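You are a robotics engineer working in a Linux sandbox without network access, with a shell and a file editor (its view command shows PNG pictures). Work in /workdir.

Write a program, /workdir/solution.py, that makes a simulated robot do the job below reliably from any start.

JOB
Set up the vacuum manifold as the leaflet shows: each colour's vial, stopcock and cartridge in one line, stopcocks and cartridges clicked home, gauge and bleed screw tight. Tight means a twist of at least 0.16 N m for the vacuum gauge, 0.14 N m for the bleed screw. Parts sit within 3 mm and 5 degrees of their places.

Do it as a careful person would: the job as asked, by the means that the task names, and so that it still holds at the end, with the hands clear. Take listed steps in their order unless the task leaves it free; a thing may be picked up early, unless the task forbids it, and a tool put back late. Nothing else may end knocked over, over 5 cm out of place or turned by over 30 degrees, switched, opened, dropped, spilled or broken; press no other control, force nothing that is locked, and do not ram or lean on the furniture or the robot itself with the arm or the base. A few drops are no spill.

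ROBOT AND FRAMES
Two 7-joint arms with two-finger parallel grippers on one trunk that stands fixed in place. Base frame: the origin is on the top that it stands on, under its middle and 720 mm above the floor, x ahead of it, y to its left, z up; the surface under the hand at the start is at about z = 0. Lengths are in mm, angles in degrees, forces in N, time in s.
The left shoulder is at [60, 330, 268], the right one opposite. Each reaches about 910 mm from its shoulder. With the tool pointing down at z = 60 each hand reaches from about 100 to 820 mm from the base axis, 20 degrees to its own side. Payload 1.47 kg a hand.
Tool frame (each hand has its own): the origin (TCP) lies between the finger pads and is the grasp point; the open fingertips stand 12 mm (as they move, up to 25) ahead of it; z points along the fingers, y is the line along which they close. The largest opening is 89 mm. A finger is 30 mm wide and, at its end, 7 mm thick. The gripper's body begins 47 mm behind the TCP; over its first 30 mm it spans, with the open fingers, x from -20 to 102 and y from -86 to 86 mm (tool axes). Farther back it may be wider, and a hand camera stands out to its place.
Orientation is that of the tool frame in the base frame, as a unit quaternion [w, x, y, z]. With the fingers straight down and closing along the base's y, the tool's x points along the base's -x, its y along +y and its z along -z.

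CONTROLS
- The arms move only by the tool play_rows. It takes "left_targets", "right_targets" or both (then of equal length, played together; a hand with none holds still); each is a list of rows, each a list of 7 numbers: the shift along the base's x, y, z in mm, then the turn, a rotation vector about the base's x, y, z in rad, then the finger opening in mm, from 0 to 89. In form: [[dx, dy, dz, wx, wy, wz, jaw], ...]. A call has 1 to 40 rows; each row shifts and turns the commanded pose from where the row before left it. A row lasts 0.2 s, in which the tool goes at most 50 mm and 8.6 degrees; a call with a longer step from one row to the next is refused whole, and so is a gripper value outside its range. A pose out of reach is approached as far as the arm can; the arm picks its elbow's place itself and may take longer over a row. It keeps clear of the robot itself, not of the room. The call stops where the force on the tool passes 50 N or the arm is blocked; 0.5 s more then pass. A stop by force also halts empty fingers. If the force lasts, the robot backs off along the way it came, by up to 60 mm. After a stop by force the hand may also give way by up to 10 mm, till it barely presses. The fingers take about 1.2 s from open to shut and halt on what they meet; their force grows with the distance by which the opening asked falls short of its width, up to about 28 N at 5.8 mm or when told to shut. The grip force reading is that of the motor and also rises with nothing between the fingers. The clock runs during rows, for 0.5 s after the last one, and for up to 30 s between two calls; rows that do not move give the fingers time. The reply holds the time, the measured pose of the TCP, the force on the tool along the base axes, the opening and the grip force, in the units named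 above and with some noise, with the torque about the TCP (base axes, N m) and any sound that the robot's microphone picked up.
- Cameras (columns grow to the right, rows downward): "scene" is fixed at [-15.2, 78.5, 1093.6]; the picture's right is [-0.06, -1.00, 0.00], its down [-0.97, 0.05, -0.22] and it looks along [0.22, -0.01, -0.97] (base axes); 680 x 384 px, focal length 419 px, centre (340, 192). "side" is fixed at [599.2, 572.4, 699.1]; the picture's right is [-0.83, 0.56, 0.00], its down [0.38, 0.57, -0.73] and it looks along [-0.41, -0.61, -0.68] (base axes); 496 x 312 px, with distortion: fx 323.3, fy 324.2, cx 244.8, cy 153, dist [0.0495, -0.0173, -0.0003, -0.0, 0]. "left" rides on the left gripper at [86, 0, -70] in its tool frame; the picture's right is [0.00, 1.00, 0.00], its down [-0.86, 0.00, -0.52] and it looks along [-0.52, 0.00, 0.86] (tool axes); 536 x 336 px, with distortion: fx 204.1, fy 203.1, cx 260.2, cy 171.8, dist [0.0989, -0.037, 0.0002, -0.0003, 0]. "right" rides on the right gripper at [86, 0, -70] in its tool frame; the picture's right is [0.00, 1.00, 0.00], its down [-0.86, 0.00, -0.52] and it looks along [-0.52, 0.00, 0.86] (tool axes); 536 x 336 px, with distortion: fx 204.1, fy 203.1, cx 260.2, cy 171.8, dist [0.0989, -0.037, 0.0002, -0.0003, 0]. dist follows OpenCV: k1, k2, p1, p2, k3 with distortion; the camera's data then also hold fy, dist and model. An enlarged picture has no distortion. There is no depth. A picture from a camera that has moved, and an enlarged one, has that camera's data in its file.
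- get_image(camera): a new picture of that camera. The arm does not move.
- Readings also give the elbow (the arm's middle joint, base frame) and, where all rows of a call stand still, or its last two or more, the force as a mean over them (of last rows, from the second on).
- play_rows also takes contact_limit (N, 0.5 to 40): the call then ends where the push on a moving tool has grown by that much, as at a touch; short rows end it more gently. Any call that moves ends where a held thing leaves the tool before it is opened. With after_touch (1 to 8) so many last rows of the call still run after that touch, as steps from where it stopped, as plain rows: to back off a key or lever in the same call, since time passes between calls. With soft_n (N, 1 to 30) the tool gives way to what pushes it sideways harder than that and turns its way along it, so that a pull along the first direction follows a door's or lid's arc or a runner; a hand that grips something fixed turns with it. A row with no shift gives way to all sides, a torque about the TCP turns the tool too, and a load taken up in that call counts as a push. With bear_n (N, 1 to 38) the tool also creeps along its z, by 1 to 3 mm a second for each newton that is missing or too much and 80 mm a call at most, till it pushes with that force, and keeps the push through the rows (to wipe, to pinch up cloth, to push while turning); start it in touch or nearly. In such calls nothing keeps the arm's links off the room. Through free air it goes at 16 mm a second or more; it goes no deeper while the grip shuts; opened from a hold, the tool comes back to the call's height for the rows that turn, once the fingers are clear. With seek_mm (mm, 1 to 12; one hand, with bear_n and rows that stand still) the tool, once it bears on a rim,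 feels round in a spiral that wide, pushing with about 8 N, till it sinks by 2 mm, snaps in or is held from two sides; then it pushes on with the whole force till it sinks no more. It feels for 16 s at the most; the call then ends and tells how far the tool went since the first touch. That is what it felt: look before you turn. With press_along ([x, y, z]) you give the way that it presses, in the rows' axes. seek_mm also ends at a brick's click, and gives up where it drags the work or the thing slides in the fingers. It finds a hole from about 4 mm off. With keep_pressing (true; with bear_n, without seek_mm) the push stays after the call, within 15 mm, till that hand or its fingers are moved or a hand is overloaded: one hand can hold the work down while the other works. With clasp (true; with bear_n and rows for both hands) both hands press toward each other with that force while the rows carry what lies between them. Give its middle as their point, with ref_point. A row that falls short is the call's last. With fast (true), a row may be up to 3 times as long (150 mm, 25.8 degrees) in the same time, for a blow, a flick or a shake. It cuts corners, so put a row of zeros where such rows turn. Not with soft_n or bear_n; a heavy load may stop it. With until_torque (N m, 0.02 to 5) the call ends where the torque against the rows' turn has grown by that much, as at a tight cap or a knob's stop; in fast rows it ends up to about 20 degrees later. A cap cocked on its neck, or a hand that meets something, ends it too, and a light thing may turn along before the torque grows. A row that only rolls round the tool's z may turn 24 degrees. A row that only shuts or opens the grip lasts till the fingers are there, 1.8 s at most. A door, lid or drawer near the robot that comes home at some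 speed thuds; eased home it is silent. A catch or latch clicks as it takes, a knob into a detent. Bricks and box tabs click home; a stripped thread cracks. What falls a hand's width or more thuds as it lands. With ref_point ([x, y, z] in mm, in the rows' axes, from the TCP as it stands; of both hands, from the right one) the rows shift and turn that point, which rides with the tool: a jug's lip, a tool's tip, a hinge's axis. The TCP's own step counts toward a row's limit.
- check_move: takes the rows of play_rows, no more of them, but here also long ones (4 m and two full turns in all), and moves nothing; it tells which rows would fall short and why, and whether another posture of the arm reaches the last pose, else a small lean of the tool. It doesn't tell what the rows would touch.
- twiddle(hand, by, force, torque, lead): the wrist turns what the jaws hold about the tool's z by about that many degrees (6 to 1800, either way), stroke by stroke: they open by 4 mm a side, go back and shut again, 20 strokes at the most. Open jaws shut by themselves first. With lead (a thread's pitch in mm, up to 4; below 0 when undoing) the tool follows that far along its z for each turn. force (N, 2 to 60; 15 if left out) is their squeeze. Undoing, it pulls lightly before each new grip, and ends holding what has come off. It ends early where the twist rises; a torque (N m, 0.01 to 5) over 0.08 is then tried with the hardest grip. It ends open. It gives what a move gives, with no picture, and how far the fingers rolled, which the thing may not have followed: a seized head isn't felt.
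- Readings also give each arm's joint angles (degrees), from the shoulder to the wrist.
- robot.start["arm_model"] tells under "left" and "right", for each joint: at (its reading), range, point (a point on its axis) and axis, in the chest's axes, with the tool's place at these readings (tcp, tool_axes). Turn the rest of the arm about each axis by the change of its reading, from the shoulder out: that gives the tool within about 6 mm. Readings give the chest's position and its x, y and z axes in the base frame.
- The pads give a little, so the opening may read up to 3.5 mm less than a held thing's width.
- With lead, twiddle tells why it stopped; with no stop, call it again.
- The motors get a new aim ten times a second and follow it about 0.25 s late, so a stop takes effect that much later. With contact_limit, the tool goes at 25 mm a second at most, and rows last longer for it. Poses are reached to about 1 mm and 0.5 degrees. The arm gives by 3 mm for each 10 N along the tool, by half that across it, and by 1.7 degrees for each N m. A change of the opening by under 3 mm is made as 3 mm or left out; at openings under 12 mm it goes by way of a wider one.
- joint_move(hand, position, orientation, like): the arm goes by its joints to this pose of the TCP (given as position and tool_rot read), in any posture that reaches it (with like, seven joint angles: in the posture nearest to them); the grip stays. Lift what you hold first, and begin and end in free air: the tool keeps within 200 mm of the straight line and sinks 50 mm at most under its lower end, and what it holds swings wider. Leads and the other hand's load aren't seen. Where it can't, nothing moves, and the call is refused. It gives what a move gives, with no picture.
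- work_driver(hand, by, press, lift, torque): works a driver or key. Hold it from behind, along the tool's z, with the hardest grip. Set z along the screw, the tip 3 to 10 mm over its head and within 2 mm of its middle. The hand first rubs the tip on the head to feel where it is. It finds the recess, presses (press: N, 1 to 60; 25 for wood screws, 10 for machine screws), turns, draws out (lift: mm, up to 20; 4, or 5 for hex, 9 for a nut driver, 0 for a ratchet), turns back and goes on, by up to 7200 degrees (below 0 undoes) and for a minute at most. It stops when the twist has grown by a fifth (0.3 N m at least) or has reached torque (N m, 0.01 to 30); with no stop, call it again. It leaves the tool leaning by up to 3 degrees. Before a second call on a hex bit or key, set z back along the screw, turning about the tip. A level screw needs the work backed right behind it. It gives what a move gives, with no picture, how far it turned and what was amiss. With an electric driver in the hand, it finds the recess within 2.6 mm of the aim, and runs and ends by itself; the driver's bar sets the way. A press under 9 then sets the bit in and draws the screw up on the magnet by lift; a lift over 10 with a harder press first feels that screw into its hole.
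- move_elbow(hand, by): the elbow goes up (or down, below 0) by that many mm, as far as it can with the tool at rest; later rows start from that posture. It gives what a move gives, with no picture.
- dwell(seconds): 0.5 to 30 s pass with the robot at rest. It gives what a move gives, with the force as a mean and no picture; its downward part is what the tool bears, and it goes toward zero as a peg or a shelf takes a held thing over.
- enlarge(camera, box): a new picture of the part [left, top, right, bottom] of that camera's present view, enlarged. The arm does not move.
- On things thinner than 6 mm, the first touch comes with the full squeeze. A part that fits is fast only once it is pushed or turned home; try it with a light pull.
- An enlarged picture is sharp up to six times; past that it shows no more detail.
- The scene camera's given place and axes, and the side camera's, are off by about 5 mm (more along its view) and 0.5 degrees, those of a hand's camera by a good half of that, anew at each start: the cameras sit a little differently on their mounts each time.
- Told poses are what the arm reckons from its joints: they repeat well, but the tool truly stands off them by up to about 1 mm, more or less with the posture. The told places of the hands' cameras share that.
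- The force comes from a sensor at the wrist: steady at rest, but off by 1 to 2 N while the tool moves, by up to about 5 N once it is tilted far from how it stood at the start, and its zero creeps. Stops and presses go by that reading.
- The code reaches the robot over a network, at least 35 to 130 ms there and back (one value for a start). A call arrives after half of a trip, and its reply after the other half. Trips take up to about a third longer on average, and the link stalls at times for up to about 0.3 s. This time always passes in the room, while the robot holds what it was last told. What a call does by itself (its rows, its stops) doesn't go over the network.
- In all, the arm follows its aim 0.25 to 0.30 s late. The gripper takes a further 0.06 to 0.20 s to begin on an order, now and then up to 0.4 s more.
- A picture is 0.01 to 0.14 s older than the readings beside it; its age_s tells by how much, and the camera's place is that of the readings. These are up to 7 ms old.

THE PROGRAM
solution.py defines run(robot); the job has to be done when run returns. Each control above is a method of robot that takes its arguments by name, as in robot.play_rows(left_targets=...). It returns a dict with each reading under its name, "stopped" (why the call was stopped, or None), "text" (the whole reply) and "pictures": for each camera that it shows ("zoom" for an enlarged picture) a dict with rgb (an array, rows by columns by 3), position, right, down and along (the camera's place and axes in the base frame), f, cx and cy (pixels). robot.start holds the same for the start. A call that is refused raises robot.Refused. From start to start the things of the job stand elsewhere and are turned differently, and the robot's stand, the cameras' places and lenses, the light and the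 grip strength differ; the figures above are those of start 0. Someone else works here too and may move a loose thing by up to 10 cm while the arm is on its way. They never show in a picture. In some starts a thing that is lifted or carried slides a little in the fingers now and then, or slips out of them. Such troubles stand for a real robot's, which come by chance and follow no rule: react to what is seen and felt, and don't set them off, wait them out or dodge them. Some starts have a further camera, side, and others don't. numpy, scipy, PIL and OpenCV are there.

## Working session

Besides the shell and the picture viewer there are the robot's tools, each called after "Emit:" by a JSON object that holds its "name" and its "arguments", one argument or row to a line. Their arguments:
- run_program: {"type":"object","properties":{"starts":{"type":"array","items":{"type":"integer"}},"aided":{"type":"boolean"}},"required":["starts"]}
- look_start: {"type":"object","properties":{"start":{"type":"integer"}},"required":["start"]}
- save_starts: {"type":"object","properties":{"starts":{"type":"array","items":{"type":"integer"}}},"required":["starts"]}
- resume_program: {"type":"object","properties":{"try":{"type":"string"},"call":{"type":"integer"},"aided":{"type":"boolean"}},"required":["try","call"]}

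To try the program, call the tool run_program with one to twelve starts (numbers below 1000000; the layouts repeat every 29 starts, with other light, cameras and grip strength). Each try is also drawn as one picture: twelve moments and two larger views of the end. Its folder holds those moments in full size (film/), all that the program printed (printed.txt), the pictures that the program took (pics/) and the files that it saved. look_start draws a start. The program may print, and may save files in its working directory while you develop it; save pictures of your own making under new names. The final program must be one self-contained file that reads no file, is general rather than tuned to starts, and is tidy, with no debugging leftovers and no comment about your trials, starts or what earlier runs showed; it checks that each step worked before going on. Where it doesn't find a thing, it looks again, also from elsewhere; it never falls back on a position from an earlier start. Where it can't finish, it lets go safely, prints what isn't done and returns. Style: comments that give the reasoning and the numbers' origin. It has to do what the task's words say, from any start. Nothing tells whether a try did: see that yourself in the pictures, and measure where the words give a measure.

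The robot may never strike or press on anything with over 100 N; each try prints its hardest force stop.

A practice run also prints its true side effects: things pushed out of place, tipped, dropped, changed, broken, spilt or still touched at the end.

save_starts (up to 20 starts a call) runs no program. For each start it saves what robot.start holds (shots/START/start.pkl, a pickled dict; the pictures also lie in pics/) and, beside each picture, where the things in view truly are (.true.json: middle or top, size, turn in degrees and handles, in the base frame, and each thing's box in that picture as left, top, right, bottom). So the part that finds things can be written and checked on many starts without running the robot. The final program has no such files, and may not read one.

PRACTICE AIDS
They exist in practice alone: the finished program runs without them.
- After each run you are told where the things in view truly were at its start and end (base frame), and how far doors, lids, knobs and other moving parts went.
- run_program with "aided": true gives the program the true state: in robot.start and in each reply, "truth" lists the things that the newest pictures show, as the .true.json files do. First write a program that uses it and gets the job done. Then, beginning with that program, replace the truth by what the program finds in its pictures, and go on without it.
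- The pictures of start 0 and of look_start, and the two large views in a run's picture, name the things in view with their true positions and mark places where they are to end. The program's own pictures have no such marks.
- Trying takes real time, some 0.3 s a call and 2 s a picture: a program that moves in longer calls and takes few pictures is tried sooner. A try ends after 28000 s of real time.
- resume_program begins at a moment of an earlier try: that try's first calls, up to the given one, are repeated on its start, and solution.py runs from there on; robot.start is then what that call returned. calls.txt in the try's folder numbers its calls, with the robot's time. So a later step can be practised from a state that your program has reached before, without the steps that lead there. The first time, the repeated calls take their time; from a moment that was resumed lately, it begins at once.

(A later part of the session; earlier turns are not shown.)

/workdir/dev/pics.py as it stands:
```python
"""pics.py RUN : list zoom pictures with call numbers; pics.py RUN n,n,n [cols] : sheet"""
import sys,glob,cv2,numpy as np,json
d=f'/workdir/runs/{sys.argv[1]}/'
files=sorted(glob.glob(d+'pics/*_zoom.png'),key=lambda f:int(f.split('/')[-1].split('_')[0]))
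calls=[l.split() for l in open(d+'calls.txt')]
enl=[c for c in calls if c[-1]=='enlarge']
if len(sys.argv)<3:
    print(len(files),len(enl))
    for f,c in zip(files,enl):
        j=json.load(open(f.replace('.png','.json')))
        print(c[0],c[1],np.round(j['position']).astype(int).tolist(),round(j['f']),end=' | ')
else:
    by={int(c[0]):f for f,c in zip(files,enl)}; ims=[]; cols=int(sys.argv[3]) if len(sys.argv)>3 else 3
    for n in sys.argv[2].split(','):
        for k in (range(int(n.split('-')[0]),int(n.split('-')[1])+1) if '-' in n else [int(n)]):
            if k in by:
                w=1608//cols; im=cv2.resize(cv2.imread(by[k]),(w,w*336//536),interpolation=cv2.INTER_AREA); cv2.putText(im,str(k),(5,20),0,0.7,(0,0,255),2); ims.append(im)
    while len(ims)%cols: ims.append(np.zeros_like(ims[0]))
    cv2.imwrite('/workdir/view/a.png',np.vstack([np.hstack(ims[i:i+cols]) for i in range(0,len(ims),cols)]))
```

```bash
cd /workdir && sed -n 1,75p solution.py
```

```text
"""Set up the vacuum manifold in the leaflet's order: vials, lid, gauge and bleed screw,
stopcocks, cartridges.

Each thing is a small model of boxes and cylinders. The same models are fitted to the edges in
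the hand cameras' pictures and keep the hands clear of the room. A part that stands is taken from
above and set in at once; one that lies is taken across its side and passed to the other hand,
which holds it from its top. Lengths are in mm, angles in degrees, forces in N.
"""
import contextlib
import copy
import heapq
import itertools
from types import SimpleNamespace

import cv2
import numpy as np
from scipy.spatial.transform import Rotation

X, Y, Z = np.eye(3)


class Setback(Exception):
    """A step did not work out; the part is looked for and tried anew."""
    blame = 1       # how far it counts against the way the part is held


class NoWay(Setback):
    """An arm can't get to where it should."""
    blame = 0.5


class Moved(Setback):
    """The manifold isn't where the plan had it."""
    blame = 0


# ---------------------------------------------------------------------------------------------
# Poses, as 4 x 4 matrices, and a search
# ---------------------------------------------------------------------------------------------

def norm(v):
    return np.linalg.norm(v, axis=-1)


def unit(v):
    v = np.asarray(v, float)
    return v / np.maximum(norm(v), 1e-9)[..., None]


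def turn(axis, degrees):
    return Rotation.from_rotvec(unit(axis) * np.radians(degrees)).as_matrix()


def angle(a, b):
    return np.degrees(np.arccos(np.clip(np.sum(unit(a) * unit(b), -1), -1, 1)))


def frame(origin=(0, 0, 0), axes=np.eye(3)):
    pose = np.eye(4)
    pose[:3, :3], pose[:3, 3] = axes, origin
    return pose


def inverse(pose):
    return frame(-pose[:3, :3].T @ pose[:3, 3], pose[:3, :3].T)


def place(pose, points):
    return np.asarray(points, float) @ pose[:3, :3].T + pose[:3, 3]


def shifted(pose, step):
    return frame(pose[:3, 3] + step, pose[:3, :3])
```

```bash
cd /workdir && grep -n -B2 -A2 "^TORQUES" solution.py; grep -n "clicked" solution.py | head -8; for d in runs/038_*; do echo "$d twiddles: $(grep -c twiddle $d/calls.txt)"; done; cmp solution.py runs/038_start332/solution.py && echo same
```

```text
1671-# ---------------------------------------------------------------------------------------------
1672-
1673:TORQUES = {"gauge": 0.22, "bleed": 0.20}    # N m: those asked for, and 0.06 for the sensor's error
1674-ROOMY = 7                                   # how far each open finger stands off the part
1675-LIFT = 28                                   # takes a part out of the deepest hole, the vials' 20 mm
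698:        self.clicked = False                # whether that has been heard to click home
723:        self.clicked |= "snap" in reply["text"]
1543:        # What has been clicked onto the lid hides its ports, but shows its place just as well.
2227:        unloaded, arm.clicked = arm.read("ft_force"), False
2234:        if tip()[2] > entered and not arm.clicked:      # it may be on the hole's rim
2239:        if part.kind == "stopcock" and not arm.clicked:
2243:                if not arm.clicked and tip()[2] < part.mouth:
2246:            done = arm.clicked
runs/038_start323 twiddles: 3
runs/038_start324 twiddles: 4
runs/038_start325 twiddles: 3
runs/038_start326 twiddles: 3
runs/038_start327 twiddles: 3
runs/038_start328 twiddles: 3
runs/038_start329 twiddles: 3
runs/038_start330 twiddles: 3
runs/038_start331 twiddles: 3
runs/038_start332 twiddles: 3
runs/038_start342 twiddles: 3
runs/038_start346 twiddles: 3
same
```

Emit:
{"name": "run_program", "arguments": {
  "starts": [333,334,335,336,337,338,341,343,344,345,347,368]
}}

```text
start 333: the program ran to its end; ended at 1434 s after 798 calls; force stops 0; side effects: none; picture: runs/039_start333/film.png
truly, at the start (base frame, mm): manifold lid middle [304.0, 203.0, 19.0], turned -3.0 degrees; red collection vial middle [456.0, 337.0, 42.0], turned -87.0 degrees; yellow collection vial middle [364.0, 331.0, 42.0], turned -87.0 degrees; green collection vial middle [502.0, 339.0, 42.0], turned -87.0 degrees; blue collection vial middle [410.0, 334.0, 42.0], turned -87.0 degrees; vacuum gauge middle [220.0, -25.0, 19.0], turned -74.0 degrees; bleed screw middle [465.0, -286.0, 15.0], turned 88.0 degrees; red stopcock middle [396.0, -62.0, 6.0], turned 15.0 degrees; yellow stopcock middle [134.0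, -58.0, 6.0], turned 7.0 degrees; green stopcock middle [263.0, -100.0, 6.0], turned -154.0 degrees; blue stopcock middle [483.0, -76.0, 6.0], turned -172.0 degrees; red cartridge middle [118.0, -124.0, 9.0], turned 115.0 degrees; yellow cartridge middle [435.0, -160.0, 9.0], turned -40.0 degrees; green cartridge middle [423.0, 87.0, 9.0], turned -161.0 degrees; blue cartridge middle [151.0, 72.0, 9.0], turned 10.0 degrees; manifold tank middle [330.0, 10.0, 46.0], turned -90.0 degrees
truly, at the end (base frame, mm): manifold lid middle [330.0, 10.0, 105.0], turned -90.0 degrees; red collection vial middle [325.0, 72.0, 45.0], turned 86.0 degrees; yellow collection vial middle [325.0, 31.0, 45.0], turned -132.0 degrees; green collection vial middle [324.0, -10.0, 45.0], turned 60.0 degrees; blue collection vial middle [324.0, -53.0, 45.0], turned -18.0 degrees; vacuum gauge middle [324.0, 116.0, 122.0], turned -136.0 degrees; bleed screw middle [324.0, -96.0, 118.0], turned 171.0 degrees; red stopcock middle [321.0, 73.0, 118.0], turned -88.0 degrees; yellow stopcock middle [321.0, 31.0, 118.0], turned -90.0 degrees; green stopcock middle [321.0, -11.0, 118.0], turned -91.0 degrees; blue stopcock middle [321.0, -53.0, 118.0], turned -90.0 degrees; red cartridge middle [324.0, 73.0, 162.0], turned -88.0 degrees; yellow cartridge middle [324.0, 31.0, 162.0], turned -89.0 degrees; green cartridge middle [324.0, -11.0, 162.0], turned 90.0 degrees; blue cartridge middle [324.0, -53.0, 162.0], turned 0.0 degrees; pump head middle [320.0, -750.0, 62.0], turned -90.0 degrees
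The manifold is set up.

start 334: the program ran to its end; ended at 1381 s after 780 calls; force stops 0; side effects: none; picture: runs/039_start334/film.png
truly, at the start (base frame, mm): manifold lid middle [133.0, 591.0, 19.0], turned -77.0 degrees; red collection vial middle [433.0, 652.0, 42.0], turned -112.0 degrees; yellow collection vial middle [348.0, 687.0, 42.0], turned -112.0 degrees; green collection vial middle [475.0, 635.0, 42.0], turned -112.0 degrees; blue collection vial middle [390.0, 670.0, 42.0], turned -112.0 degrees; vacuum gauge middle [122.0, 101.0, 19.0], turned 52.0 degrees; bleed screw middle [466.0, 33.0, 15.0], turned -45.0 degrees; red stopcock middle [265.0, 383.0, 6.0], turned 119.0 degrees; yellow stopcock middle [304.0, -91.0, 5.0], turned 0.0 degrees; green stopcock middle [445.0, 237.0, 6.0], turned -169.0 degrees; blue stopcock middle [460.0, 315.0, 6.0], turned 171.0 degrees; red cartridge middle [222.0, 205.0, 9.0], turned 79.0 degrees; yellow cartridge middle [432.0, 392.0, 9.0], turned -133.0 degrees; green cartridge middle [202.0, 389.0, 9.0], turned -80.0 degrees; blue cartridge middle [159.0, -33.0, 9.0], turned -119.0 degrees; manifold tank middle [330.0, 310.0, 46.0], turned -90.0 degrees
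truly, at the end (base frame, mm): manifold lid middle [330.0, 312.0, 105.0], turned -90.0 degrees; red collection vial middle [324.0, 375.0, 45.0], turned 114.0 degrees; yellow collection vial middle [323.0, 332.0, 45.0], turned 162.0 degrees; green collection vial middle [324.0, 290.0, 45.0], turned -111.0 degrees; blue collection vial middle [324.0, 248.0, 45.0], turned -140.0 degrees; vacuum gauge middle [324.0, 418.0, 122.0], turned -130.0 degrees; bleed screw middle [324.0, 206.0, 118.0], turned 53.0 degrees; red stopcock middle [321.0, 375.0, 118.0], turned -91.0 degrees; yellow stopcock middle [321.0, 333.0, 118.0], turned -90.0 degrees; green stopcock middle [321.0, 291.0, 118.0], turned -88.0 degrees; blue stopcock middle [321.0, 249.0, 118.0], turned -89.0 degrees; red cartridge middle [323.0, 375.0, 162.0], turned -110.0 degrees; yellow cartridge middle [324.0, 333.0, 162.0], turned -76.0 degrees; green cartridge middle [324.0, 291.0, 162.0], turned -79.0 degrees; blue cartridge middle [324.0, 249.0, 162.0], turned 90.0 degrees; scrap tray middle [300.0, -670.0, 11.0], turned -93.0 degrees
The manifold is set up.

start 335: the program ran to its end; ended at 1487 s after 832 calls; force stops 0; side effects: none; picture: runs/039_start335/film.png
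truly, at the start (base frame, mm): manifold lid middle [280.0, 121.0, 19.0], turned -8.0 degrees; red collection vial middle [350.0, 277.0, 42.0], turned -84.0 degrees; yellow collection vial middle [258.0, 267.0, 42.0], turned -84.0 degrees; green collection vial middle [396.0, 282.0, 42.0], turned -84.0 degrees; blue collection vial middle [304.0, 272.0, 42.0], turned -84.0 degrees; vacuum gauge middle [204.0, -113.0, 19.0], turned -96.0 degrees; bleed screw middle [259.0, -533.0, 15.0], turned 34.0 degrees; red stopcock middle [113.0, -125.0, 6.0], turned 82.0 degrees; yellow stopcock middle [186.0, -291.0, 6.0], turned 156.0 degrees; green stopcock middle [444.0, -331.0, 5.0], turned 42.0 degrees; blue stopcock middle [481.0, -438.0, 6.0], turned 54.0 degrees; red cartridge middle [444.0, -93.0, 9.0], turned -39.0 degrees; yellow cartridge middle [429.0, -228.0, 9.0], turned 2.0 degrees; green cartridge middle [229.0, -192.0, 9.0], turned 86.0 degrees; blue cartridge middle [203.0, -433.0, 9.0], turned -167.0 degrees; manifold tank middle [330.0, -90.0, 46.0], turned -90.0 degrees
truly, at the end (base frame, mm): manifold lid middle [329.0, -90.0, 105.0], turned -90.0 degrees; red collection vial middle [325.0, -27.0, 45.0], turned 94.0 degrees; yellow collection vial middle [324.0, -69.0, 45.0], turned -107.0 degrees; green collection vial middle [324.0, -111.0, 45.0], turned -166.0 degrees; blue collection vial middle [324.0, -152.0, 45.0], turned 66.0 degrees; vacuum gauge middle [323.0, 16.0, 122.0], turned -168.0 degrees; bleed screw middle [323.0, -196.0, 118.0], turned -83.0 degrees; yellow stopcock middle [321.0, -69.0, 118.0], turned -90.0 degrees; green stopcock middle [321.0, -111.0, 118.0], turned -90.0 degrees; blue stopcock middle [321.0, -153.0,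 118.0], turned -90.0 degrees; red cartridge middle [323.0, -27.0, 162.0], turned -180.0 degrees; yellow cartridge middle [324.0, -69.0, 162.0], turned -93.0 degrees; green cartridge middle [324.0, -111.0, 162.0], turned -92.0 degrees; blue cartridge middle [323.0, -153.0, 162.0], turned 163.0 degrees; pump head middle [320.0, -850.0, 62.0], turned -90.0 degrees; new seal middle [280.0, -650.0, 14.0], turned -90.0 degrees
the fingers didn't get the green stopcock right
The manifold is set up.

start 336: the program ran to its end; ended at 1508 s after 831 calls; force stops 0; side effects: none; picture: runs/039_start336/film.png
truly, at the start (base frame, mm): manifold lid middle [226.0, 438.0, 19.0], turned 2.0 degrees; red collection vial middle [359.0, 536.0, 42.0], turned -93.0 degrees; yellow collection vial middle [267.0, 541.0, 42.0], turned -93.0 degrees; green collection vial middle [405.0, 534.0, 42.0], turned -93.0 degrees; blue collection vial middle [313.0, 538.0, 42.0], turned -93.0 degrees; vacuum gauge middle [144.0, -41.0, 19.0], turned 121.0 degrees; bleed screw middle [279.0, -105.0, 23.0], turned -26.0 degrees; red stopcock middle [411.0, 115.0, 6.0], turned -42.0 degrees; yellow stopcock middle [445.0, 309.0, 6.0], turned -34.0 degrees; green stopcock middle [260.0, 111.0, 6.0], turned -120.0 degrees; blue stopcock middle [452.0, 172.0, 6.0], turned 155.0 degrees; red cartridge middle [353.0, 58.0, 9.0], turned 174.0 degrees; yellow cartridge middle [144.0, 81.0, 9.0], turned 83.0 degrees; green cartridge middle [511.0, -89.0, 9.0], turned -74.0 degrees; blue cartridge middle [143.0, -161.0, 9.0], turned 70.0 degrees; fittings holder middle [320.0, -45.0, 8.0], turned -90.0 degrees
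truly, at the end (base frame, mm): manifold lid middle [330.0, 210.0, 105.0], turned -90.0 degrees; red collection vial middle [324.0, 273.0, 45.0], turned 124.0 degrees; yellow collection vial middle [324.0, 231.0, 45.0], turned -161.0 degrees; green collection vial middle [324.0, 189.0, 45.0], turned -37.0 degrees; blue collection vial middle [324.0, 148.0, 45.0], turned 56.0 degrees; vacuum gauge middle [324.0, 316.0, 122.0], turned 150.0 degrees; bleed screw middle [325.0, 104.0, 118.0], turned 178.0 degrees; red stopcock middle [321.0, 273.0, 118.0], turned -90.0 degrees; yellow stopcock middle [321.0, 231.0, 118.0], turned -90.0 degrees; blue stopcock middle [322.0, 147.0, 118.0], turned -89.0 degrees; red cartridge middle [324.0, 273.0, 162.0], turned -81.0 degrees; yellow cartridge middle [324.0, 231.0, 162.0], turned -91.0 degrees; green cartridge middle [324.0, 189.0, 162.0], turned 96.0 degrees; blue cartridge middle [325.0, 147.0, 162.0], turned -4.0 degrees; pump head middle [320.0, -550.0, 62.0], turned -90.0 degrees; scrap tray middle [300.0, -770.0, 11.0], turned -93.0 degrees
the fingers didn't get the vacuum gauge right
The manifold is set up.

start 337: the program ran to its end; ended at 1371 s after 783 calls; force stops 0; side effects: none; picture: runs/039_start337/film.png
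truly, at the start (base frame, mm): manifold lid middle [284.0, 417.0, 19.0], turned 165.0 degrees; red collection vial middle [372.0, 539.0, 42.0], turned -92.0 degrees; yellow collection vial middle [280.0, 542.0, 42.0], turned -92.0 degrees; green collection vial middle [418.0, 537.0, 42.0], turned -92.0 degrees; blue collection vial middle [326.0, 541.0, 42.0], turned -92.0 degrees; vacuum gauge middle [475.0, -64.0, 19.0], turned 123.0 degrees; bleed screw middle [169.0, -54.0, 15.0], turned -55.0 degrees; red stopcock middle [212.0, -233.0, 6.0], turned 64.0 degrees; yellow stopcock middle [232.0, 173.0, 6.0], turned -51.0 degrees; green stopcock middle [399.0, 106.0, 6.0], turned 51.0 degrees; blue stopcock middle [429.0, 337.0, 6.0], turned -79.0 degrees; red cartridge middle [169.0, 189.0, 9.0], turned 75.0 degrees; yellow cartridge middle [170.0, 88.0, 9.0], turned 32.0 degrees; green cartridge middle [142.0, -136.0, 9.0], turned 145.0 degrees; blue cartridge middle [419.0, -184.0, 9.0], turned 0.0 degrees; fittings holder middle [320.0, -45.0, 8.0], turned -90.0 degrees
truly, at the end (base frame, mm): manifold lid middle [330.0, 210.0, 105.0], turned -90.0 degrees; red collection vial middle [324.0, 274.0, 45.0], turned -111.0 degrees; yellow collection vial middle [324.0, 231.0, 45.0], turned -116.0 degrees; green collection vial middle [324.0, 190.0, 45.0], turned -160.0 degrees; blue collection vial middle [323.0, 147.0, 45.0], turned 15.0 degrees; vacuum gauge middle [324.0, 316.0, 122.0], turned 52.0 degrees; bleed screw middle [324.0, 104.0, 118.0], turned -108.0 degrees; red stopcock middle [321.0, 273.0, 118.0], turned -89.0 degrees; yellow stopcock middle [321.0, 231.0, 118.0], turned -99.0 degrees; green stopcock middle [321.0, 189.0, 118.0], turned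 -90.0 degrees; blue stopcock middle [321.0, 147.0, 118.0], turned -91.0 degrees; red cartridge middle [324.0, 272.0, 162.0], turned -76.0 degrees; yellow cartridge middle [324.0, 231.0, 162.0], turned -90.0 degrees; green cartridge middle [324.0, 189.0, 162.0], turned 89.0 degrees; blue cartridge middle [324.0, 147.0, 162.0], turned -94.0 degrees; pump head middle [320.0, -550.0, 62.0], turned -90.0 degrees
The manifold is set up.

start 338: the program ran to its end; ended at 1338 s after 750 calls; force stops 0; side effects: none; picture: runs/039_start338/film.png
truly, at the start (base frame, mm): manifold lid middle [444.0, 104.0, 19.0], turned 95.0 degrees; red collection vial middle [262.0, 144.0, 42.0], turned -110.0 degrees; yellow collection vial middle [176.0, 175.0, 42.0], turned -110.0 degrees; green collection vial middle [305.0, 128.0, 42.0], turned -110.0 degrees; blue collection vial middle [219.0, 159.0, 42.0], turned -110.0 degrees; vacuum gauge middle [183.0, -9.0, 19.0], turned -46.0 degrees; bleed screw middle [459.0, -69.0, 15.0], turned -100.0 degrees; red stopcock middle [486.0, -214.0, 6.0], turned -152.0 degrees; yellow stopcock middle [180.0, -234.0, 6.0], turned 157.0 degrees; green stopcock middle [198.0, -78.0, 6.0], turned -39.0 degrees; blue stopcock middle [474.0, -447.0, 5.0], turned 118.0 degrees; red cartridge middle [147.0, -87.0, 9.0], turned 26.0 degrees; yellow cartridge middle [520.0, -320.0, 9.0], turned -53.0 degrees; green cartridge middle [475.0, -147.0, 9.0], turned -77.0 degrees; blue cartridge middle [423.0, -154.0, 9.0], turned -99.0 degrees; manifold tank middle [330.0, -40.0, 46.0], turned -90.0 degrees
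truly, at the end (base frame, mm): manifold lid middle [330.0, -40.0, 105.0], turned -90.0 degrees; red collection vial middle [324.0, 24.0, 45.0], turned 127.0 degrees; yellow collection vial middle [325.0, -19.0, 45.0], turned 179.0 degrees; green collection vial middle [324.0, -61.0, 45.0], turned 9.0 degrees; blue collection vial middle [324.0, -103.0, 45.0], turned -165.0 degrees; vacuum gauge middle [324.0, 66.0, 122.0], turned -35.0 degrees; bleed screw middle [324.0, -146.0, 118.0], turned 111.0 degrees; red stopcock middle [321.0, 23.0, 118.0], turned -91.0 degrees; yellow stopcock middle [321.0, -19.0, 118.0], turned -90.0 degrees; green stopcock middle [321.0, -61.0, 118.0], turned -91.0 degrees; blue stopcock middle [321.0, -103.0, 118.0], turned -91.0 degrees; red cartridge middle [324.0, 23.0, 162.0], turned 1.0 degrees; yellow cartridge middle [324.0, -19.0, 162.0], turned -90.0 degrees; green cartridge middle [324.0, -61.0, 162.0], turned -88.0 degrees; blue cartridge middle [324.0, -103.0, 162.0], turned 90.0 degrees; pump head middle [320.0, -800.0, 62.0], turned -90.0 degrees
The manifold is set up.

start 341: the program ran to its end; ended at 1424 s after 749 calls; force stops 0; side effects: none; picture: runs/039_start341/film.png
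truly, at the start (base frame, mm): manifold lid middle [368.0, 300.0, 19.0], turned 177.0 degrees; red collection vial middle [250.0, 468.0, 42.0], turned -54.0 degrees; yellow collection vial middle [176.0, 413.0, 42.0], turned -54.0 degrees; green collection vial middle [287.0, 495.0, 42.0], turned -54.0 degrees; blue collection vial middle [213.0, 441.0, 42.0], turned -54.0 degrees; vacuum gauge middle [286.0, -281.0, 19.0], turned 152.0 degrees; bleed screw middle [356.0, -309.0, 15.0], turned 4.0 degrees; red stopcock middle [442.0, 108.0, 6.0], turned 94.0 degrees; yellow stopcock middle [379.0, 227.0, 6.0], turned -11.0 degrees; green stopcock middle [123.0, -156.0, 6.0], turned -77.0 degrees; blue stopcock middle [163.0, 60.0, 6.0], turned -101.0 degrees; red cartridge middle [182.0, 125.0, 9.0], turned -117.0 degrees; yellow cartridge middle [244.0, 99.0, 9.0], turned -178.0 degrees; green cartridge middle [444.0, -44.0, 9.0], turned 142.0 degrees; blue cartridge middle [446.0, 50.0, 9.0], turned -146.0 degrees; manifold tank middle [330.0, 110.0, 46.0], turned -90.0 degrees
truly, at the end (base frame, mm): manifold lid middle [330.0, 110.0, 105.0], turned -90.0 degrees; red collection vial middle [324.0, 173.0, 45.0], turned -73.0 degrees; yellow collection vial middle [324.0, 131.0, 45.0], turned -107.0 degrees; green collection vial middle [324.0, 89.0, 45.0], turned -154.0 degrees; blue collection vial middle [324.0, 48.0, 45.0], turned 73.0 degrees; vacuum gauge middle [324.0, 216.0, 122.0], turned 86.0 degrees; bleed screw middle [323.0, 4.0, 118.0], turned -153.0 degrees; red stopcock middle [321.0, 173.0, 118.0], turned -91.0 degrees; yellow stopcock middle [321.0, 131.0, 118.0], turned -90.0 degrees; red cartridge middle [324.0, 174.0, 162.0], turned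 88.0 degrees; yellow cartridge middle [324.0, 132.0, 162.0], turned -141.0 degrees; green cartridge middle [324.0, 89.0, 162.0], turned 17.0 degrees; blue cartridge middle [323.0, 47.0, 162.0], turned -74.0 degrees; pump head middle [320.0, -650.0, 62.0], turned -90.0 degrees; scrap tray middle [300.0, -870.0, 11.0], turned -93.0 degrees
The manifold is set up.

start 343: the program ran to its end; ended at 1512 s after 792 calls; force stops 0; side effects: none; picture: runs/039_start343/film.png
truly, at the start (base frame, mm): manifold lid middle [256.0, 520.0, 19.0], turned -179.0 degrees; red collection vial middle [270.0, 376.0, 42.0], turned -107.0 degrees; yellow collection vial middle [182.0, 402.0, 42.0], turned -107.0 degrees; green collection vial middle [314.0, 362.0, 42.0], turned -107.0 degrees; blue collection vial middle [226.0, 389.0, 42.0], turned -107.0 degrees; vacuum gauge middle [163.0, 137.0, 19.0], turned -122.0 degrees; bleed screw middle [167.0, -106.0, 15.0], turned -80.0 degrees; red stopcock middle [469.0, -202.0, 5.0], turned -161.0 degrees; yellow stopcock middle [451.0, 32.0, 6.0], turned 83.0 degrees; green stopcock middle [431.0, -114.0, 6.0], turned 25.0 degrees; blue stopcock middle [205.0, -213.0, 6.0], turned -130.0 degrees; red cartridge middle [427.0, 161.0, 9.0], turned -128.0 degrees; yellow cartridge middle [546.0, -137.0, 9.0], turned 109.0 degrees; green cartridge middle [242.0, 44.0, 9.0], turned -144.0 degrees; blue cartridge middle [321.0, -346.0, 9.0], turned -66.0 degrees; manifold tank middle [330.0, 110.0, 46.0], turned -90.0 degrees
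truly, at the end (base frame, mm): manifold lid middle [330.0, 110.0, 105.0], turned -90.0 degrees; red collection vial middle [325.0, 173.0, 45.0], turned -14.0 degrees; yellow collection vial middle [323.0, 131.0, 45.0], turned -128.0 degrees; green collection vial middle [324.0, 88.0, 45.0], turned -138.0 degrees; blue collection vial middle [323.0, 46.0, 45.0], turned -126.0 degrees; vacuum gauge middle [324.0, 216.0, 122.0], turned -24.0 degrees; bleed screw middle [324.0, 4.0, 118.0], turned 143.0 degrees; red stopcock middle [321.0, 173.0, 118.0], turned -90.0 degrees; yellow stopcock middle [321.0, 131.0, 118.0], turned -92.0 degrees; green stopcock middle [321.0, 89.0, 118.0], turned -90.0 degrees; red cartridge middle [324.0, 173.0, 162.0], turned -2.0 degrees; yellow cartridge middle [324.0, 131.0, 162.0], turned -91.0 degrees; green cartridge middle [324.0, 89.0, 162.0], turned -88.0 degrees; blue cartridge middle [324.0, 47.0, 162.0], turned 29.0 degrees; pump head middle [320.0, -650.0, 62.0], turned -90.0 degrees; scrap tray middle [300.0, -870.0, 11.0], turned -93.0 degrees
The manifold is set up.

start 344: the program ran to its end; ended at 1643 s after 876 calls; force stops 0; side effects: none; picture: runs/039_start344/film.png
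truly, at the start (base frame, mm): manifold lid middle [317.0, 107.0, 19.0], turned -3.0 degrees; red collection vial middle [421.0, 265.0, 42.0], turned -64.0 degrees; yellow collection vial middle [339.0, 224.0, 42.0], turned -64.0 degrees; green collection vial middle [462.0, 286.0, 42.0], turned -64.0 degrees; blue collection vial middle [380.0, 245.0, 42.0], turned -64.0 degrees; vacuum gauge middle [166.0, -179.0, 19.0], turned 63.0 degrees; bleed screw middle [230.0, -198.0, 15.0], turned 178.0 degrees; red stopcock middle [392.0, -44.0, 6.0], turned -24.0 degrees; yellow stopcock middle [440.0, -153.0, 6.0], turned 14.0 degrees; green stopcock middle [193.0, -94.0, 6.0], turned -132.0 degrees; blue stopcock middle [168.0, -422.0, 6.0], turned -88.0 degrees; red cartridge middle [248.0, -123.0, 9.0], turned -43.0 degrees; yellow cartridge middle [463.0, -375.0, 9.0], turned -113.0 degrees; green cartridge middle [220.0, 6.0, 9.0], turned 48.0 degrees; blue cartridge middle [404.0, -137.0, 9.0], turned -154.0 degrees; fittings holder middle [320.0, -345.0, 8.0], turned -90.0 degrees
truly, at the end (base frame, mm): manifold lid middle [331.0, -90.0, 105.0], turned -90.0 degrees; red collection vial middle [324.0, -26.0, 45.0], turned 110.0 degrees; yellow collection vial middle [325.0, -69.0, 45.0], turned 109.0 degrees; green collection vial middle [325.0, -111.0, 45.0], turned -104.0 degrees; blue collection vial middle [325.0, -153.0, 45.0], turned 170.0 degrees; vacuum gauge middle [325.0, 16.0, 122.0], turned 163.0 degrees; bleed screw middle [325.0, -196.0, 118.0], turned 116.0 degrees; red stopcock middle [322.0, -27.0, 118.0], turned -89.0 degrees; yellow stopcock middle [322.0, -69.0, 118.0], turned -90.0 degrees; green stopcock middle [322.0, -111.0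, 118.0], turned -90.0 degrees; blue stopcock middle [322.0, -153.0, 118.0], turned -90.0 degrees; red cartridge middle [325.0, -27.0, 162.0], turned 62.0 degrees; yellow cartridge middle [325.0, -69.0, 162.0], turned -92.0 degrees; green cartridge middle [325.0, -111.0, 162.0], turned 61.0 degrees; blue cartridge middle [325.0, -153.0, 162.0], turned -43.0 degrees; pump head middle [320.0, -850.0, 62.0], turned -90.0 degrees
the fingers didn't get the vacuum gauge right
The manifold is set up.

start 345: the program ran to its end; ended at 1544 s after 876 calls; force stops 0; side effects: none; picture: runs/039_start345/film.png
truly, at the start (base frame, mm): manifold lid middle [265.0, 399.0, 19.0], turned -3.0 degrees; red collection vial middle [342.0, 571.0, 42.0], turned -95.0 degrees; yellow collection vial middle [250.0, 579.0, 42.0], turned -95.0 degrees; green collection vial middle [387.0, 567.0, 42.0], turned -95.0 degrees; blue collection vial middle [296.0, 575.0, 42.0], turned -95.0 degrees; vacuum gauge middle [273.0, -163.0, 20.0], turned -178.0 degrees; bleed screw middle [197.0, 226.0, 15.0], turned 109.0 degrees; red stopcock middle [215.0, -58.0, 7.0], turned 12.0 degrees; yellow stopcock middle [219.0, 146.0, 5.0], turned -26.0 degrees; green stopcock middle [442.0, 89.0, 6.0], turned 140.0 degrees; blue stopcock middle [447.0, 163.0, 6.0], turned 138.0 degrees; red cartridge middle [151.0, 12.0, 9.0], turned -144.0 degrees; yellow cartridge middle [153.0, -166.0, 9.0], turned 113.0 degrees; green cartridge middle [552.0, -140.0, 9.0], turned 80.0 degrees; blue cartridge middle [424.0, -75.0, 9.0], turned -12.0 degrees; manifold tank middle [330.0, 210.0, 46.0], turned -90.0 degrees
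truly, at the end (base frame, mm): manifold lid middle [330.0, 210.0, 105.0], turned -90.0 degrees; red collection vial middle [324.0, 273.0, 45.0], turned -31.0 degrees; yellow collection vial middle [324.0, 231.0, 45.0], turned -72.0 degrees; green collection vial middle [324.0, 190.0, 45.0], turned 79.0 degrees; blue collection vial middle [325.0, 147.0, 45.0], turned -163.0 degrees; vacuum gauge middle [324.0, 316.0, 122.0], turned -119.0 degrees; bleed screw middle [323.0, 104.0, 118.0], turned -172.0 degrees; red stopcock middle [321.0, 273.0, 118.0], turned -90.0 degrees; yellow stopcock middle [321.0, 231.0, 118.0], turned -88.0 degrees; green stopcock middle [321.0, 189.0, 118.0], turned -90.0 degrees; blue stopcock middle [321.0, 147.0, 118.0], turned -91.0 degrees; red cartridge middle [324.0, 273.0, 162.0], turned -96.0 degrees; yellow cartridge middle [324.0, 231.0, 162.0], turned 102.0 degrees; green cartridge middle [324.0, 189.0, 162.0], turned -87.0 degrees; blue cartridge middle [324.0, 147.0, 162.0], turned -76.0 degrees; pump head middle [320.0, -550.0, 62.0], turned -90.0 degrees
the fingers didn't get the green stopcock right
the yellow cartridge isn't seen in the hand
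the yellow cartridge isn't seen in the hand
The manifold is set up.

start 347: the program ran to its end; ended at 1450 s after 762 calls; force stops 0; side effects: none; picture: runs/039_start347/film.png
truly, at the start (base frame, mm): manifold lid middle [327.0, 330.0, 19.0], turned 3.0 degrees; red collection vial middle [265.0, 457.0, 42.0], turned -84.0 degrees; yellow collection vial middle [173.0, 448.0, 42.0], turned -84.0 degrees; green collection vial middle [311.0, 461.0, 42.0], turned -84.0 degrees; blue collection vial middle [219.0, 452.0, 42.0], turned -84.0 degrees; vacuum gauge middle [167.0, -219.0, 19.0], turned -81.0 degrees; bleed screw middle [527.0, -119.0, 15.0], turned 15.0 degrees; red stopcock middle [259.0, -284.0, 6.0], turned 169.0 degrees; yellow stopcock middle [436.0, -205.0, 6.0], turned -77.0 degrees; green stopcock middle [389.0, -93.0, 23.0], turned 0.0 degrees; blue stopcock middle [425.0, -70.0, 5.0], turned 8.0 degrees; red cartridge middle [380.0, -299.0, 9.0], turned -168.0 degrees; yellow cartridge middle [421.0, 30.0, 9.0], turned -136.0 degrees; green cartridge middle [215.0, 52.0, 9.0], turned 142.0 degrees; blue cartridge middle [121.0, -18.0, 9.0], turned -67.0 degrees; leaflet middle [579.0, 147.0, 133.0], turned -88.0 degrees
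truly, at the end (base frame, mm): manifold lid middle [330.0, 110.0, 105.0], turned -90.0 degrees; red collection vial middle [325.0, 173.0, 45.0], turned -104.0 degrees; yellow collection vial middle [324.0, 131.0, 45.0], turned 159.0 degrees; green collection vial middle [325.0, 89.0, 45.0], turned -65.0 degrees; blue collection vial middle [324.0, 47.0, 45.0], turned -140.0 degrees; vacuum gauge middle [324.0, 216.0, 122.0], turned 153.0 degrees; bleed screw middle [325.0, 4.0, 118.0], turned -162.0 degrees; red stopcock middle [321.0, 173.0, 118.0], turned -90.0 degrees; yellow stopcock middle [321.0, 131.0, 118.0], turned -90.0 degrees; green stopcock middle [321.0, 89.0, 118.0], turned -91.0 degrees; blue stopcock middle [322.0, 47.0, 118.0], turned -89.0 degrees; red cartridge middle [324.0, 173.0, 162.0], turned 1.0 degrees; yellow cartridge middle [324.0, 131.0, 162.0], turned -97.0 degrees; green cartridge middle [324.0, 89.0, 162.0], turned -88.0 degrees; blue cartridge middle [324.0, 47.0, 162.0], turned -91.0 degrees; pump head middle [320.0, -650.0, 62.0], turned -90.0 degrees
the fingers didn't get the yellow stopcock right
The manifold is set up.

start 368: the program ran to its end; ended at 1423 s after 815 calls; force stops 0; side effects: none; picture: runs/039_start368/film.png
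truly, at the start (base frame, mm): manifold lid middle [260.0, 202.0, 19.0], turned -175.0 degrees; red collection vial middle [392.0, 346.0, 42.0], turned -109.0 degrees; yellow collection vial middle [305.0, 375.0, 42.0], turned -109.0 degrees; green collection vial middle [435.0, 331.0, 42.0], turned -109.0 degrees; blue collection vial middle [348.0, 361.0, 42.0], turned -109.0 degrees; vacuum gauge middle [445.0, -112.0, 19.0], turned 114.0 degrees; bleed screw middle [134.0, -244.0, 15.0], turned 175.0 degrees; red stopcock middle [132.0, -153.0, 5.0], turned -48.0 degrees; yellow stopcock middle [464.0, 200.0, 6.0], turned -150.0 degrees; green stopcock middle [116.0, 26.0, 5.0], turned -58.0 degrees; blue stopcock middle [234.0, -425.0, 5.0], turned 43.0 degrees; red cartridge middle [502.0, -300.0, 9.0], turned -95.0 degrees; yellow cartridge middle [249.0, -339.0, 9.0], turned 178.0 degrees; green cartridge middle [430.0, -315.0, 9.0], turned -28.0 degrees; blue cartridge middle [236.0, -5.0, 9.0], turned 106.0 degrees; fittings holder middle [320.0, -245.0, 8.0], turned -90.0 degrees
truly, at the end (base frame, mm): manifold lid middle [330.0, 9.0, 105.0], turned -90.0 degrees; red collection vial middle [325.0, 74.0, 45.0], turned 63.0 degrees; yellow collection vial middle [324.0, 32.0, 45.0], turned -161.0 degrees; green collection vial middle [324.0, -11.0, 45.0], turned -143.0 degrees; blue collection vial middle [324.0, -53.0, 45.0], turned -100.0 degrees; vacuum gauge middle [324.0, 116.0, 122.0], turned 90.0 degrees; bleed screw middle [324.0, -96.0, 118.0], turned 112.0 degrees; red stopcock middle [322.0, 72.0, 118.0], turned -90.0 degrees; yellow stopcock middle [321.0, 30.0, 118.0], turned -90.0 degrees; green stopcock middle [321.0, -12.0, 118.0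], turned -88.0 degrees; blue stopcock middle [321.0, -54.0, 118.0], turned -89.0 degrees; red cartridge middle [324.0, 72.0, 162.0], turned -83.0 degrees; yellow cartridge middle [324.0, 31.0, 162.0], turned -71.0 degrees; green cartridge middle [324.0, -11.0, 162.0], turned -105.0 degrees; blue cartridge middle [324.0, -53.0, 162.0], turned 82.0 degrees; pump head middle [320.0, -750.0, 62.0], turned -90.0 degrees
the green stopcock didn't go in
The manifold is set up.
```

```bash
cd /workdir && grep -n "def sight_lever" -A32 solution.py && sed -n 2205,2228p solution.py && awk '{print}' runs/039_start337/calls.txt | sed -n 300,640p | awk '{printf "%s:%s ", $1, substr($4,1,4)} END {print ""}' | fold -w 200; sed -n 1,80p dev/replay.py
```

```text
1618:    def sight_lever(self, arm):
1619-        """A stopcock's pose in the hand that holds its top, to within a degree about its axis."""
1620-        view, tool = self.look_at_load(arm, arm), arm.pose
1621-        pose, across = self.fit_lever(arm, tool @ arm.grip, [view]), tool[:3, 1]
1622-        if arm.gap > 13.4:      # a pad rests on the lever
1623-            return pose
1624-        # Shut on the body, the fingertips have its axis midway between them. The lever's two ends,
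1625-        # 10.6 mm from the axis, stand clear of its hub.
1626-        tips = place(tool, [(15, 0, finger_reach(arm.gap) - k) for k in range(2, 8)])
1627-        ends = place(pose, [(10.6, 0, z) for z in (9.5, 10.5, 11.5, 12.5, 23, 23.5, 24, 24.5)])
1628-        aside = ((ends.mean(0) - tool[:3, 3]) @ across + view.midline(ends, across, "white", 0, 3)
1629-                 - view.midline(tips, across, "dark", 7.5, 16))
1630-        ahead = unit(pose[:3, 0] - across * (pose[:3, 0] @ across)) * np.sqrt(max(10.6 ** 2 - aside ** 2, 0))
1631-        return frame(pose[:3, 3], axes_along(pose[:3, 2], ahead + aside * across))
1632-
1633-    @staticmethod
1634-    def shows_lever(arm, view):
1635-        """Whether a held stopcock has its lever toward the hand's camera. It then covers about a
1636-        third of the body's front, and is over twice as white."""
1637-        pose = arm.pose @ arm.grip
1638-        front = place(frame(pose[:3, 3], axes_along(pose[:3, 2], arm.pose[:3, 0])),
1639-                      [(5.5, y, z) for y in np.arange(-5, 5.1, 0.5) for z in range(10, 19)])
1640-        level = feature(view.sample(view.pixel(front)[None]), "white")
1641-        return np.mean(level > np.percentile(level, 25) + 7) > 0.08
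1642-
1643-    def look_at_load(self, eye, arm):
1644-        return eye.camera.look(place(arm.pose @ arm.grip, arm.load.shape.middle), 2 * arm.load.shape.radius + 45)
1645-
1646-    def check_grip(self, arm, doubtful):
1647-        """See how the part sits in the hand. If it may have slid, the other camera gives the depth."""
1648-        own, before = self.look_at_load(arm, arm), arm.grip
1649-        moved = self.fit_grip(arm, [own])
1650-        if moved is None or ((moved > 2 or doubtful) and arm.load is not self.lid):
        giver.set_fingers(giver.gap + 2 * ROOMY)
        giver.glide(giver.pose @ frame(-80 * Z))
        giver.park()

    def set_in(self, arm, plan):
        scout, part = self.scout, arm.load
        self.attempt = part, arm, plan.way[0]
        arm.approach(plan)
        if part is scout.lid:       # held over the tank, it would hide the rings
            arm.glide(shifted(arm.pose, 10 * Z - 70 * scout.tank.pose[:3, 1]))
        scout.follow(arm, place(scout.seat(part, 0), part.mouth * Z if part is not scout.lid else -45 * Z))
        scout.check_grip(arm, self.misses >= 1)
        seat = scout.seat(part, plan.spin)
        tool = seat @ inverse(arm.grip)
        if angle(tool[:3, 2], plan.way[0][:3, 2]) > 5 or norm(tool[:3, 3] - plan.way[0][:3, 3]) > 12:
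            return      # it has slid in the fingers; the next stage plans for the grip as it is now

        def tip():
            return (arm.pose @ arm.grip)[:3, 3] - seat[:3, 3]

        arm.glide(shifted(tool, plan.way[1][:3, 3] - plan.way[0][:3, 3]))
        arm.call("dwell", seconds=0.5)
        unloaded, arm.clicked = arm.read("ft_force"), False
        if arm.feel(shifted(tool, (part.mouth + 4) * Z)) > 3:
300:play 301:play 302:play 303:twid 304:play 305:play 306:join 307:chec 308:play 309:enla 310:play 311:play 312:play 313:twid 314:play 315:join 316:enla 317:join 318:enla 319:play 320:join 321:join 32
2:join 323:chec 324:play 325:enla 326:play 327:play 328:play 329:play 330:play 331:join 332:join 333:join 334:join 335:join 336:enla 337:enla 338:chec 339:play 340:enla 341:chec 342:play 343:play 344:
play 345:play 346:play 347:join 348:join 349:chec 350:play 351:enla 352:enla 353:play 354:dwel 355:play 356:play 357:play 358:play 359:enla 360:play 361:play 362:play 363:play 364:play 365:play 366:jo
in 367:enla 368:join 369:enla 370:play 371:join 372:join 373:chec 374:play 375:enla 376:play 377:play 378:play 379:play 380:play 381:join 382:join 383:join 384:join 385:enla 386:enla 387:chec 388:play
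 389:enla 390:chec 391:play 392:play 393:play 394:play 395:play 396:join 397:join 398:join 399:join 400:chec 401:play 402:enla 403:enla 404:play 405:dwel 406:play 407:play 408:play 409:play 410:play 4
11:enla 412:play 413:play 414:play 415:play 416:play 417:play 418:join 419:join 420:join 421:join 422:enla 423:join 424:join 425:enla 426:play 427:join 428:join 429:join 430:join 431:chec 432:play 433
:enla 434:play 435:play 436:play 437:play 438:play 439:join 440:join 441:join 442:join 443:enla 444:enla 445:chec 446:play 447:enla 448:chec 449:play 450:play 451:play 452:play 453:play 454:join 455:j
oin 456:join 457:chec 458:play 459:enla 460:enla 461:play 462:dwel 463:play 464:play 465:play 466:play 467:play 468:enla 469:play 470:enla 471:play 472:play 473:play 474:play 475:play 476:play 477:joi
n 478:enla 479:join 480:enla 481:play 482:join 483:chec 484:play 485:enla 486:play 487:play 488:play 489:play 490:join 491:join 492:join 493:chec 494:play 495:play 496:play 497:play 498:join 499:join 
500:join 501:join 502:join 503:enla 504:join 505:enla 506:play 507:join 508:chec 509:play 510:enla 511:play 512:play 513:play 514:play 515:play 516:join 517:join 518:join 519:enla 520:enla 521:chec 52
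2:play 523:enla 524:chec 525:play 526:play 527:play 528:play 529:play 530:join 531:join 532:join 533:chec 534:play 535:enla 536:enla 537:play 538:dwel 539:play 540:play 541:play 542:play 543:play 544:
play 545:play 546:enla 547:play 548:play 549:play 550:play 551:play 552:play 553:join 554:enla 555:join 556:enla 557:play 558:join 559:join 560:chec 561:play 562:enla 563:play 564:play 565:play 566:pl
ay 567:play 568:join 569:join 570:join 571:enla 572:enla 573:chec 574:play 575:enla 576:chec 577:play 578:play 579:play 580:play 581:play 582:join 583:join 584:chec 585:play 586:enla 587:enla 588:play
 589:dwel 590:play 591:play 592:play 593:play 594:play 595:play 596:play 597:play 598:play 599:join 600:join 601:enla 602:join 603:enla 604:play 605:join 606:join 607:join 608:chec 609:play 610:enla 6
11:play 612:play 613:play 614:play 615:play 616:join 617:join 618:join 619:enla 620:enla 621:chec 622:play 623:enla 624:chec 625:play 626:play 627:play 628:play 629:play 630:join 631:join 632:join 633
:join 634:join 635:chec 636:play 637:enla 638:enla 639:play 640:dwel 
"""offline views of a final-build run"""
import sys,glob,json,pickle; sys.path.insert(0,'/workdir/dev')
from snap import *
from scipy.spatial.transform import Rotation as Ro
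MOUNT=S.frame(S.CAMERA_PLACE,S.turn(S.Y,-31.2)@S.turn(S.Z,90))
class Run:
    def __init__(s,name):
        s.dir=f'/workdir/runs/{name}/'; s.start=int(name.split('start')[-1])
        files=sorted(glob.glob(s.dir+'pics/*_zoom.png'),key=lambda f:int(f.split('/')[-1].split('_')[0]))
        s.calls=[l.split() for l in open(s.dir+'calls.txt')]
        s.by=dict(zip([int(c[0]) for c in s.calls if c[-1]=='enlarge'],files))
        class R:
            start=pickle.load(open(f'/workdir/shots/{s.start%29}/start.pkl','rb'))
            class Refused(Exception): pass
        s.job=S.Job(R); s.scout=s.job.scout
        for a in s.job.arms: s.put(a,S.frame(a.resting_place,S.pointing_down(0)))
    def put(s,a,tool,gap=None):
        a.readings.update({a.name+'_position':tool[:3,3],a.name+'_tool_rot':np.roll(Ro.from_matrix(tool[:3,:3]).as_quat(),1)})
        if gap is not None: a.readings[a.name+'_finger_gap']=gap
    def tool(s,k):
        j=json.load(open(s.by[k].replace('.png','.json')))
        return S.frame(j['position'],Ro.from_matrix(np.array([j['right'],j['down'],j['along']]).T).as_matrix())@S.inverse(MOUNT)
    def view(s,ks,side,gap=None):
        a=s.job.arms[side]; s.put(a.other,S.frame(a.other.resting_place,S.pointing_down(0))); s.put(a,s.tool(ks[0]),gap)
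        return S.View([geo.load(s.by[k]) for k in ks],a.camera)
    def survey(s,upto='all'):
        ks=sorted(s.by); sc=s.scout
        s.views=views=[s.view(ks[6*i:6*i+6],i%2) for i in range(4)]
        sc.tank.pose=sc.find_line(sc.tank,views)
        close=[s.view([k],i//4) for i,k in enumerate(ks[24:32])]
        sc.calibrate(views+close)
        if upto=='all': sc.find_furniture(views)
```

```bash
cd /workdir && python dev/pics.py 039_start337 350-547 4 | tail -3; grep -n "def fit_lever" -A22 solution.py; grep -n "def midline" -A22 solution.py; grep -n "    def press" -A48 solution.py
```

```text
1603:    def fit_lever(self, arm, pose, views):
1604-        """A held stopcock's pose put right in its turn about the axis, which only the lever shows."""
1605-        poses = np.array(turned_copies(pose, pose[:3, 2], sorted(range(-48, 49, 4), key=abs)))
1606-        # The body's sheen has edges like the lever's. But held by its top, the stopcock shows the
1607-        # hand's own camera the lever's upper half as the brightest thing between the fingers.
1608-        if arm.grip[2, 2] < -0.8 and views[0].camera is arm.camera:
1609-            face = np.array([place(p, [(11.7, 0, z) for z in range(17, 24)]) for p in poses])
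1610-            brightness = feature(views[0].sample(views[0].pixel(face)), "white").mean(1)
1611-            poses = poses[brightness > brightness.max() - 2]
1612-        # A degree is only 0.2 mm at the lever. Coarse steps take in a blurred edge whole, and so
1613-        # find its middle better than fine ones.
1614-        for shape, play, reaches in ((LEVER, 0.05, (3, 2)), (arm.load.shape, 1, (3, 3, 3))):
1615-            poses = fit(views, shape, poses, (play,) * 5 + (5,), pose[:3, :3], self.screens(), reaches)[1]
1616-        return poses
1617-
1618-    def sight_lever(self, arm):
1619-        """A stopcock's pose in the hand that holds its top, to within a degree about its axis."""
1620-        view, tool = self.look_at_load(arm, arm), arm.pose
1621-        pose, across = self.fit_lever(arm, tool @ arm.grip, [view]), tool[:3, 1]
1622-        if arm.gap > 13.4:      # a pad rests on the lever
1623-            return pose
1624-        # Shut on the body, the fingertips have its axis midway between them. The lever's two ends,
1625-        # 10.6 mm from the axis, stand clear of its hub.
440:    def midline(self, points, across, look, near, far):
441-        """How far across from these points the picture is most alike on both sides, judged by its
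442-        edges from near to far. Unlike a single edge, that doesn't shift with blur or light."""
443-        steps = np.arange(-far, far + 0.01, 0.05)
444-        level = feature(self.sample(self.pixel(points[:, None] + steps[:, None] * across)), look)
445-        slopes = np.gradient(level, axis=1) * (np.abs(steps) >= near)
446-        match = -sum(np.convolve(s, s, "same") for s in slopes)     # at twice the line's offset
447-        return steps[(match * (np.abs(steps) < 4)).argmax()] / 2
448-
449-    def outlines(self, solid, look, area, cell, yaws=(0,), count=6, sides=None):
450-        """Level poses at which the solid's upper rim matches edges best, by a matched filter."""
451-        height = solid.middle[2] + solid.half[2]
452-        x, y = (np.arange(low, high, cell) for low, high in area)
453-        ground = np.stack([*np.meshgrid(x, y, indexing="ij"), np.full((len(x), len(y)), height)], -1)
454-        level = feature(cv2.GaussianBlur(self.sample(self.pixel(ground)), (0, 0), 0.8), look)
455-        # Slopes as complex numbers; squared, they lose their sign, for rims of no known contrast.
456-        power = 2 if look == "any" else 1
457-        slopes = [2 * (np.gradient(c, axis=0) + 1j * np.gradient(c, axis=1))
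458-                  for c in (level.real, level.imag)]
459-        field = sum(s ** power for s in slopes)
460-        field = field / (np.abs(field) + 0.5) * self.shows(ground)
461-        flat = Solid(*[(-h, h) for h in solid.half], rims=(None, WHOLE), round_=solid.round)
462-        rim = [(e[0], e[2]) for e in flat.edges() if e[5] == WHOLE and (sides is None or sides(e[2]))]
1041:    def press(self, force, unloaded, **options):
1042-        """Creep straight down till the hand bears this force.
1043-
1044-        The hand gives way to a side force of a third of that, so a chamfer can guide the part in.
1045-        """
1046-        for _ in range(4):
1047-            reply = self.play([[0, 0, 0, 0, 0, 0, float(self.opening)]] * 10, bear_n=force,
1048-                              press_along=[0, 0, -1], **(options or dict(soft_n=max(force / 3, 2))))
1049-            if (self.read("ft_force") - unloaded)[2] > 0.7 * force or reply["stopped"]:
1050-                break
1051-
1052-    def ease(self, unloaded):
1053-        """Take a push off again, or the hand would spring forward on letting go."""
1054-        for _ in range(3):
1055-            force = self.read("ft_force") - unloaded
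1056-            if force[2] < 2.5:
1057-                break
1058-            self.nudge((force - Z) * (0.1, 0.1, 0.25))      # a little under the arm's give, in mm per N
1059-
1060-    def set_fingers(self, opening):
1061-        self.opening = min(opening, 89)
1062-        self.play([[0, 0, 0, 0, 0, 0, float(self.opening)]])
1063-
1064-
1065-# ---------------------------------------------------------------------------------------------
1066-# Finding things
1067-# ---------------------------------------------------------------------------------------------
1068-
1069-BENCH = ((-60, 700), (-760, 820))       # the part of the bench that the arms can reach, x and y
1070-SURE = 0.5                              # a fit to the wrong patch seldom meets half its edges
1071-IN_RING = 0.37                          # an empty ring meets under a third of a vial's
1072-
1073-
1074-def turned_copies(pose, axis, angles, about=(0, 0, 0)):
1075-    """The pose turned by each angle round an axis in the base frame, through a point of its own."""
1076-    pivot = place(pose, about)
1077-    return [frame(pivot) @ frame(axes=turn(axis, a)) @ frame(-pivot) @ pose for a in angles]
1078-
1079-
1080-class Scout:
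1081-    """Keeps the room's things up to date from the hand cameras."""
1082-
1083-    def __init__(self, room, arms):
1084-        self.room, self.arms = room, arms
1085-        self.tank = Thing("tank", TANK)
1086-        self.holders = [Thing("fittings holder", FITTINGS_HOLDER), Thing("vial holder", VIAL_HOLDER)]
1087-        self.leaflets = [Thing("leaflet", LEAFLET) for _ in range(2)]
1088-        self.wall = Thing("wall", Shape(Solid((0, 300), (-1500, 1500), (0, 1500))))
1089-        self.lid = Part("lid")
```

View /workdir/view/a.png

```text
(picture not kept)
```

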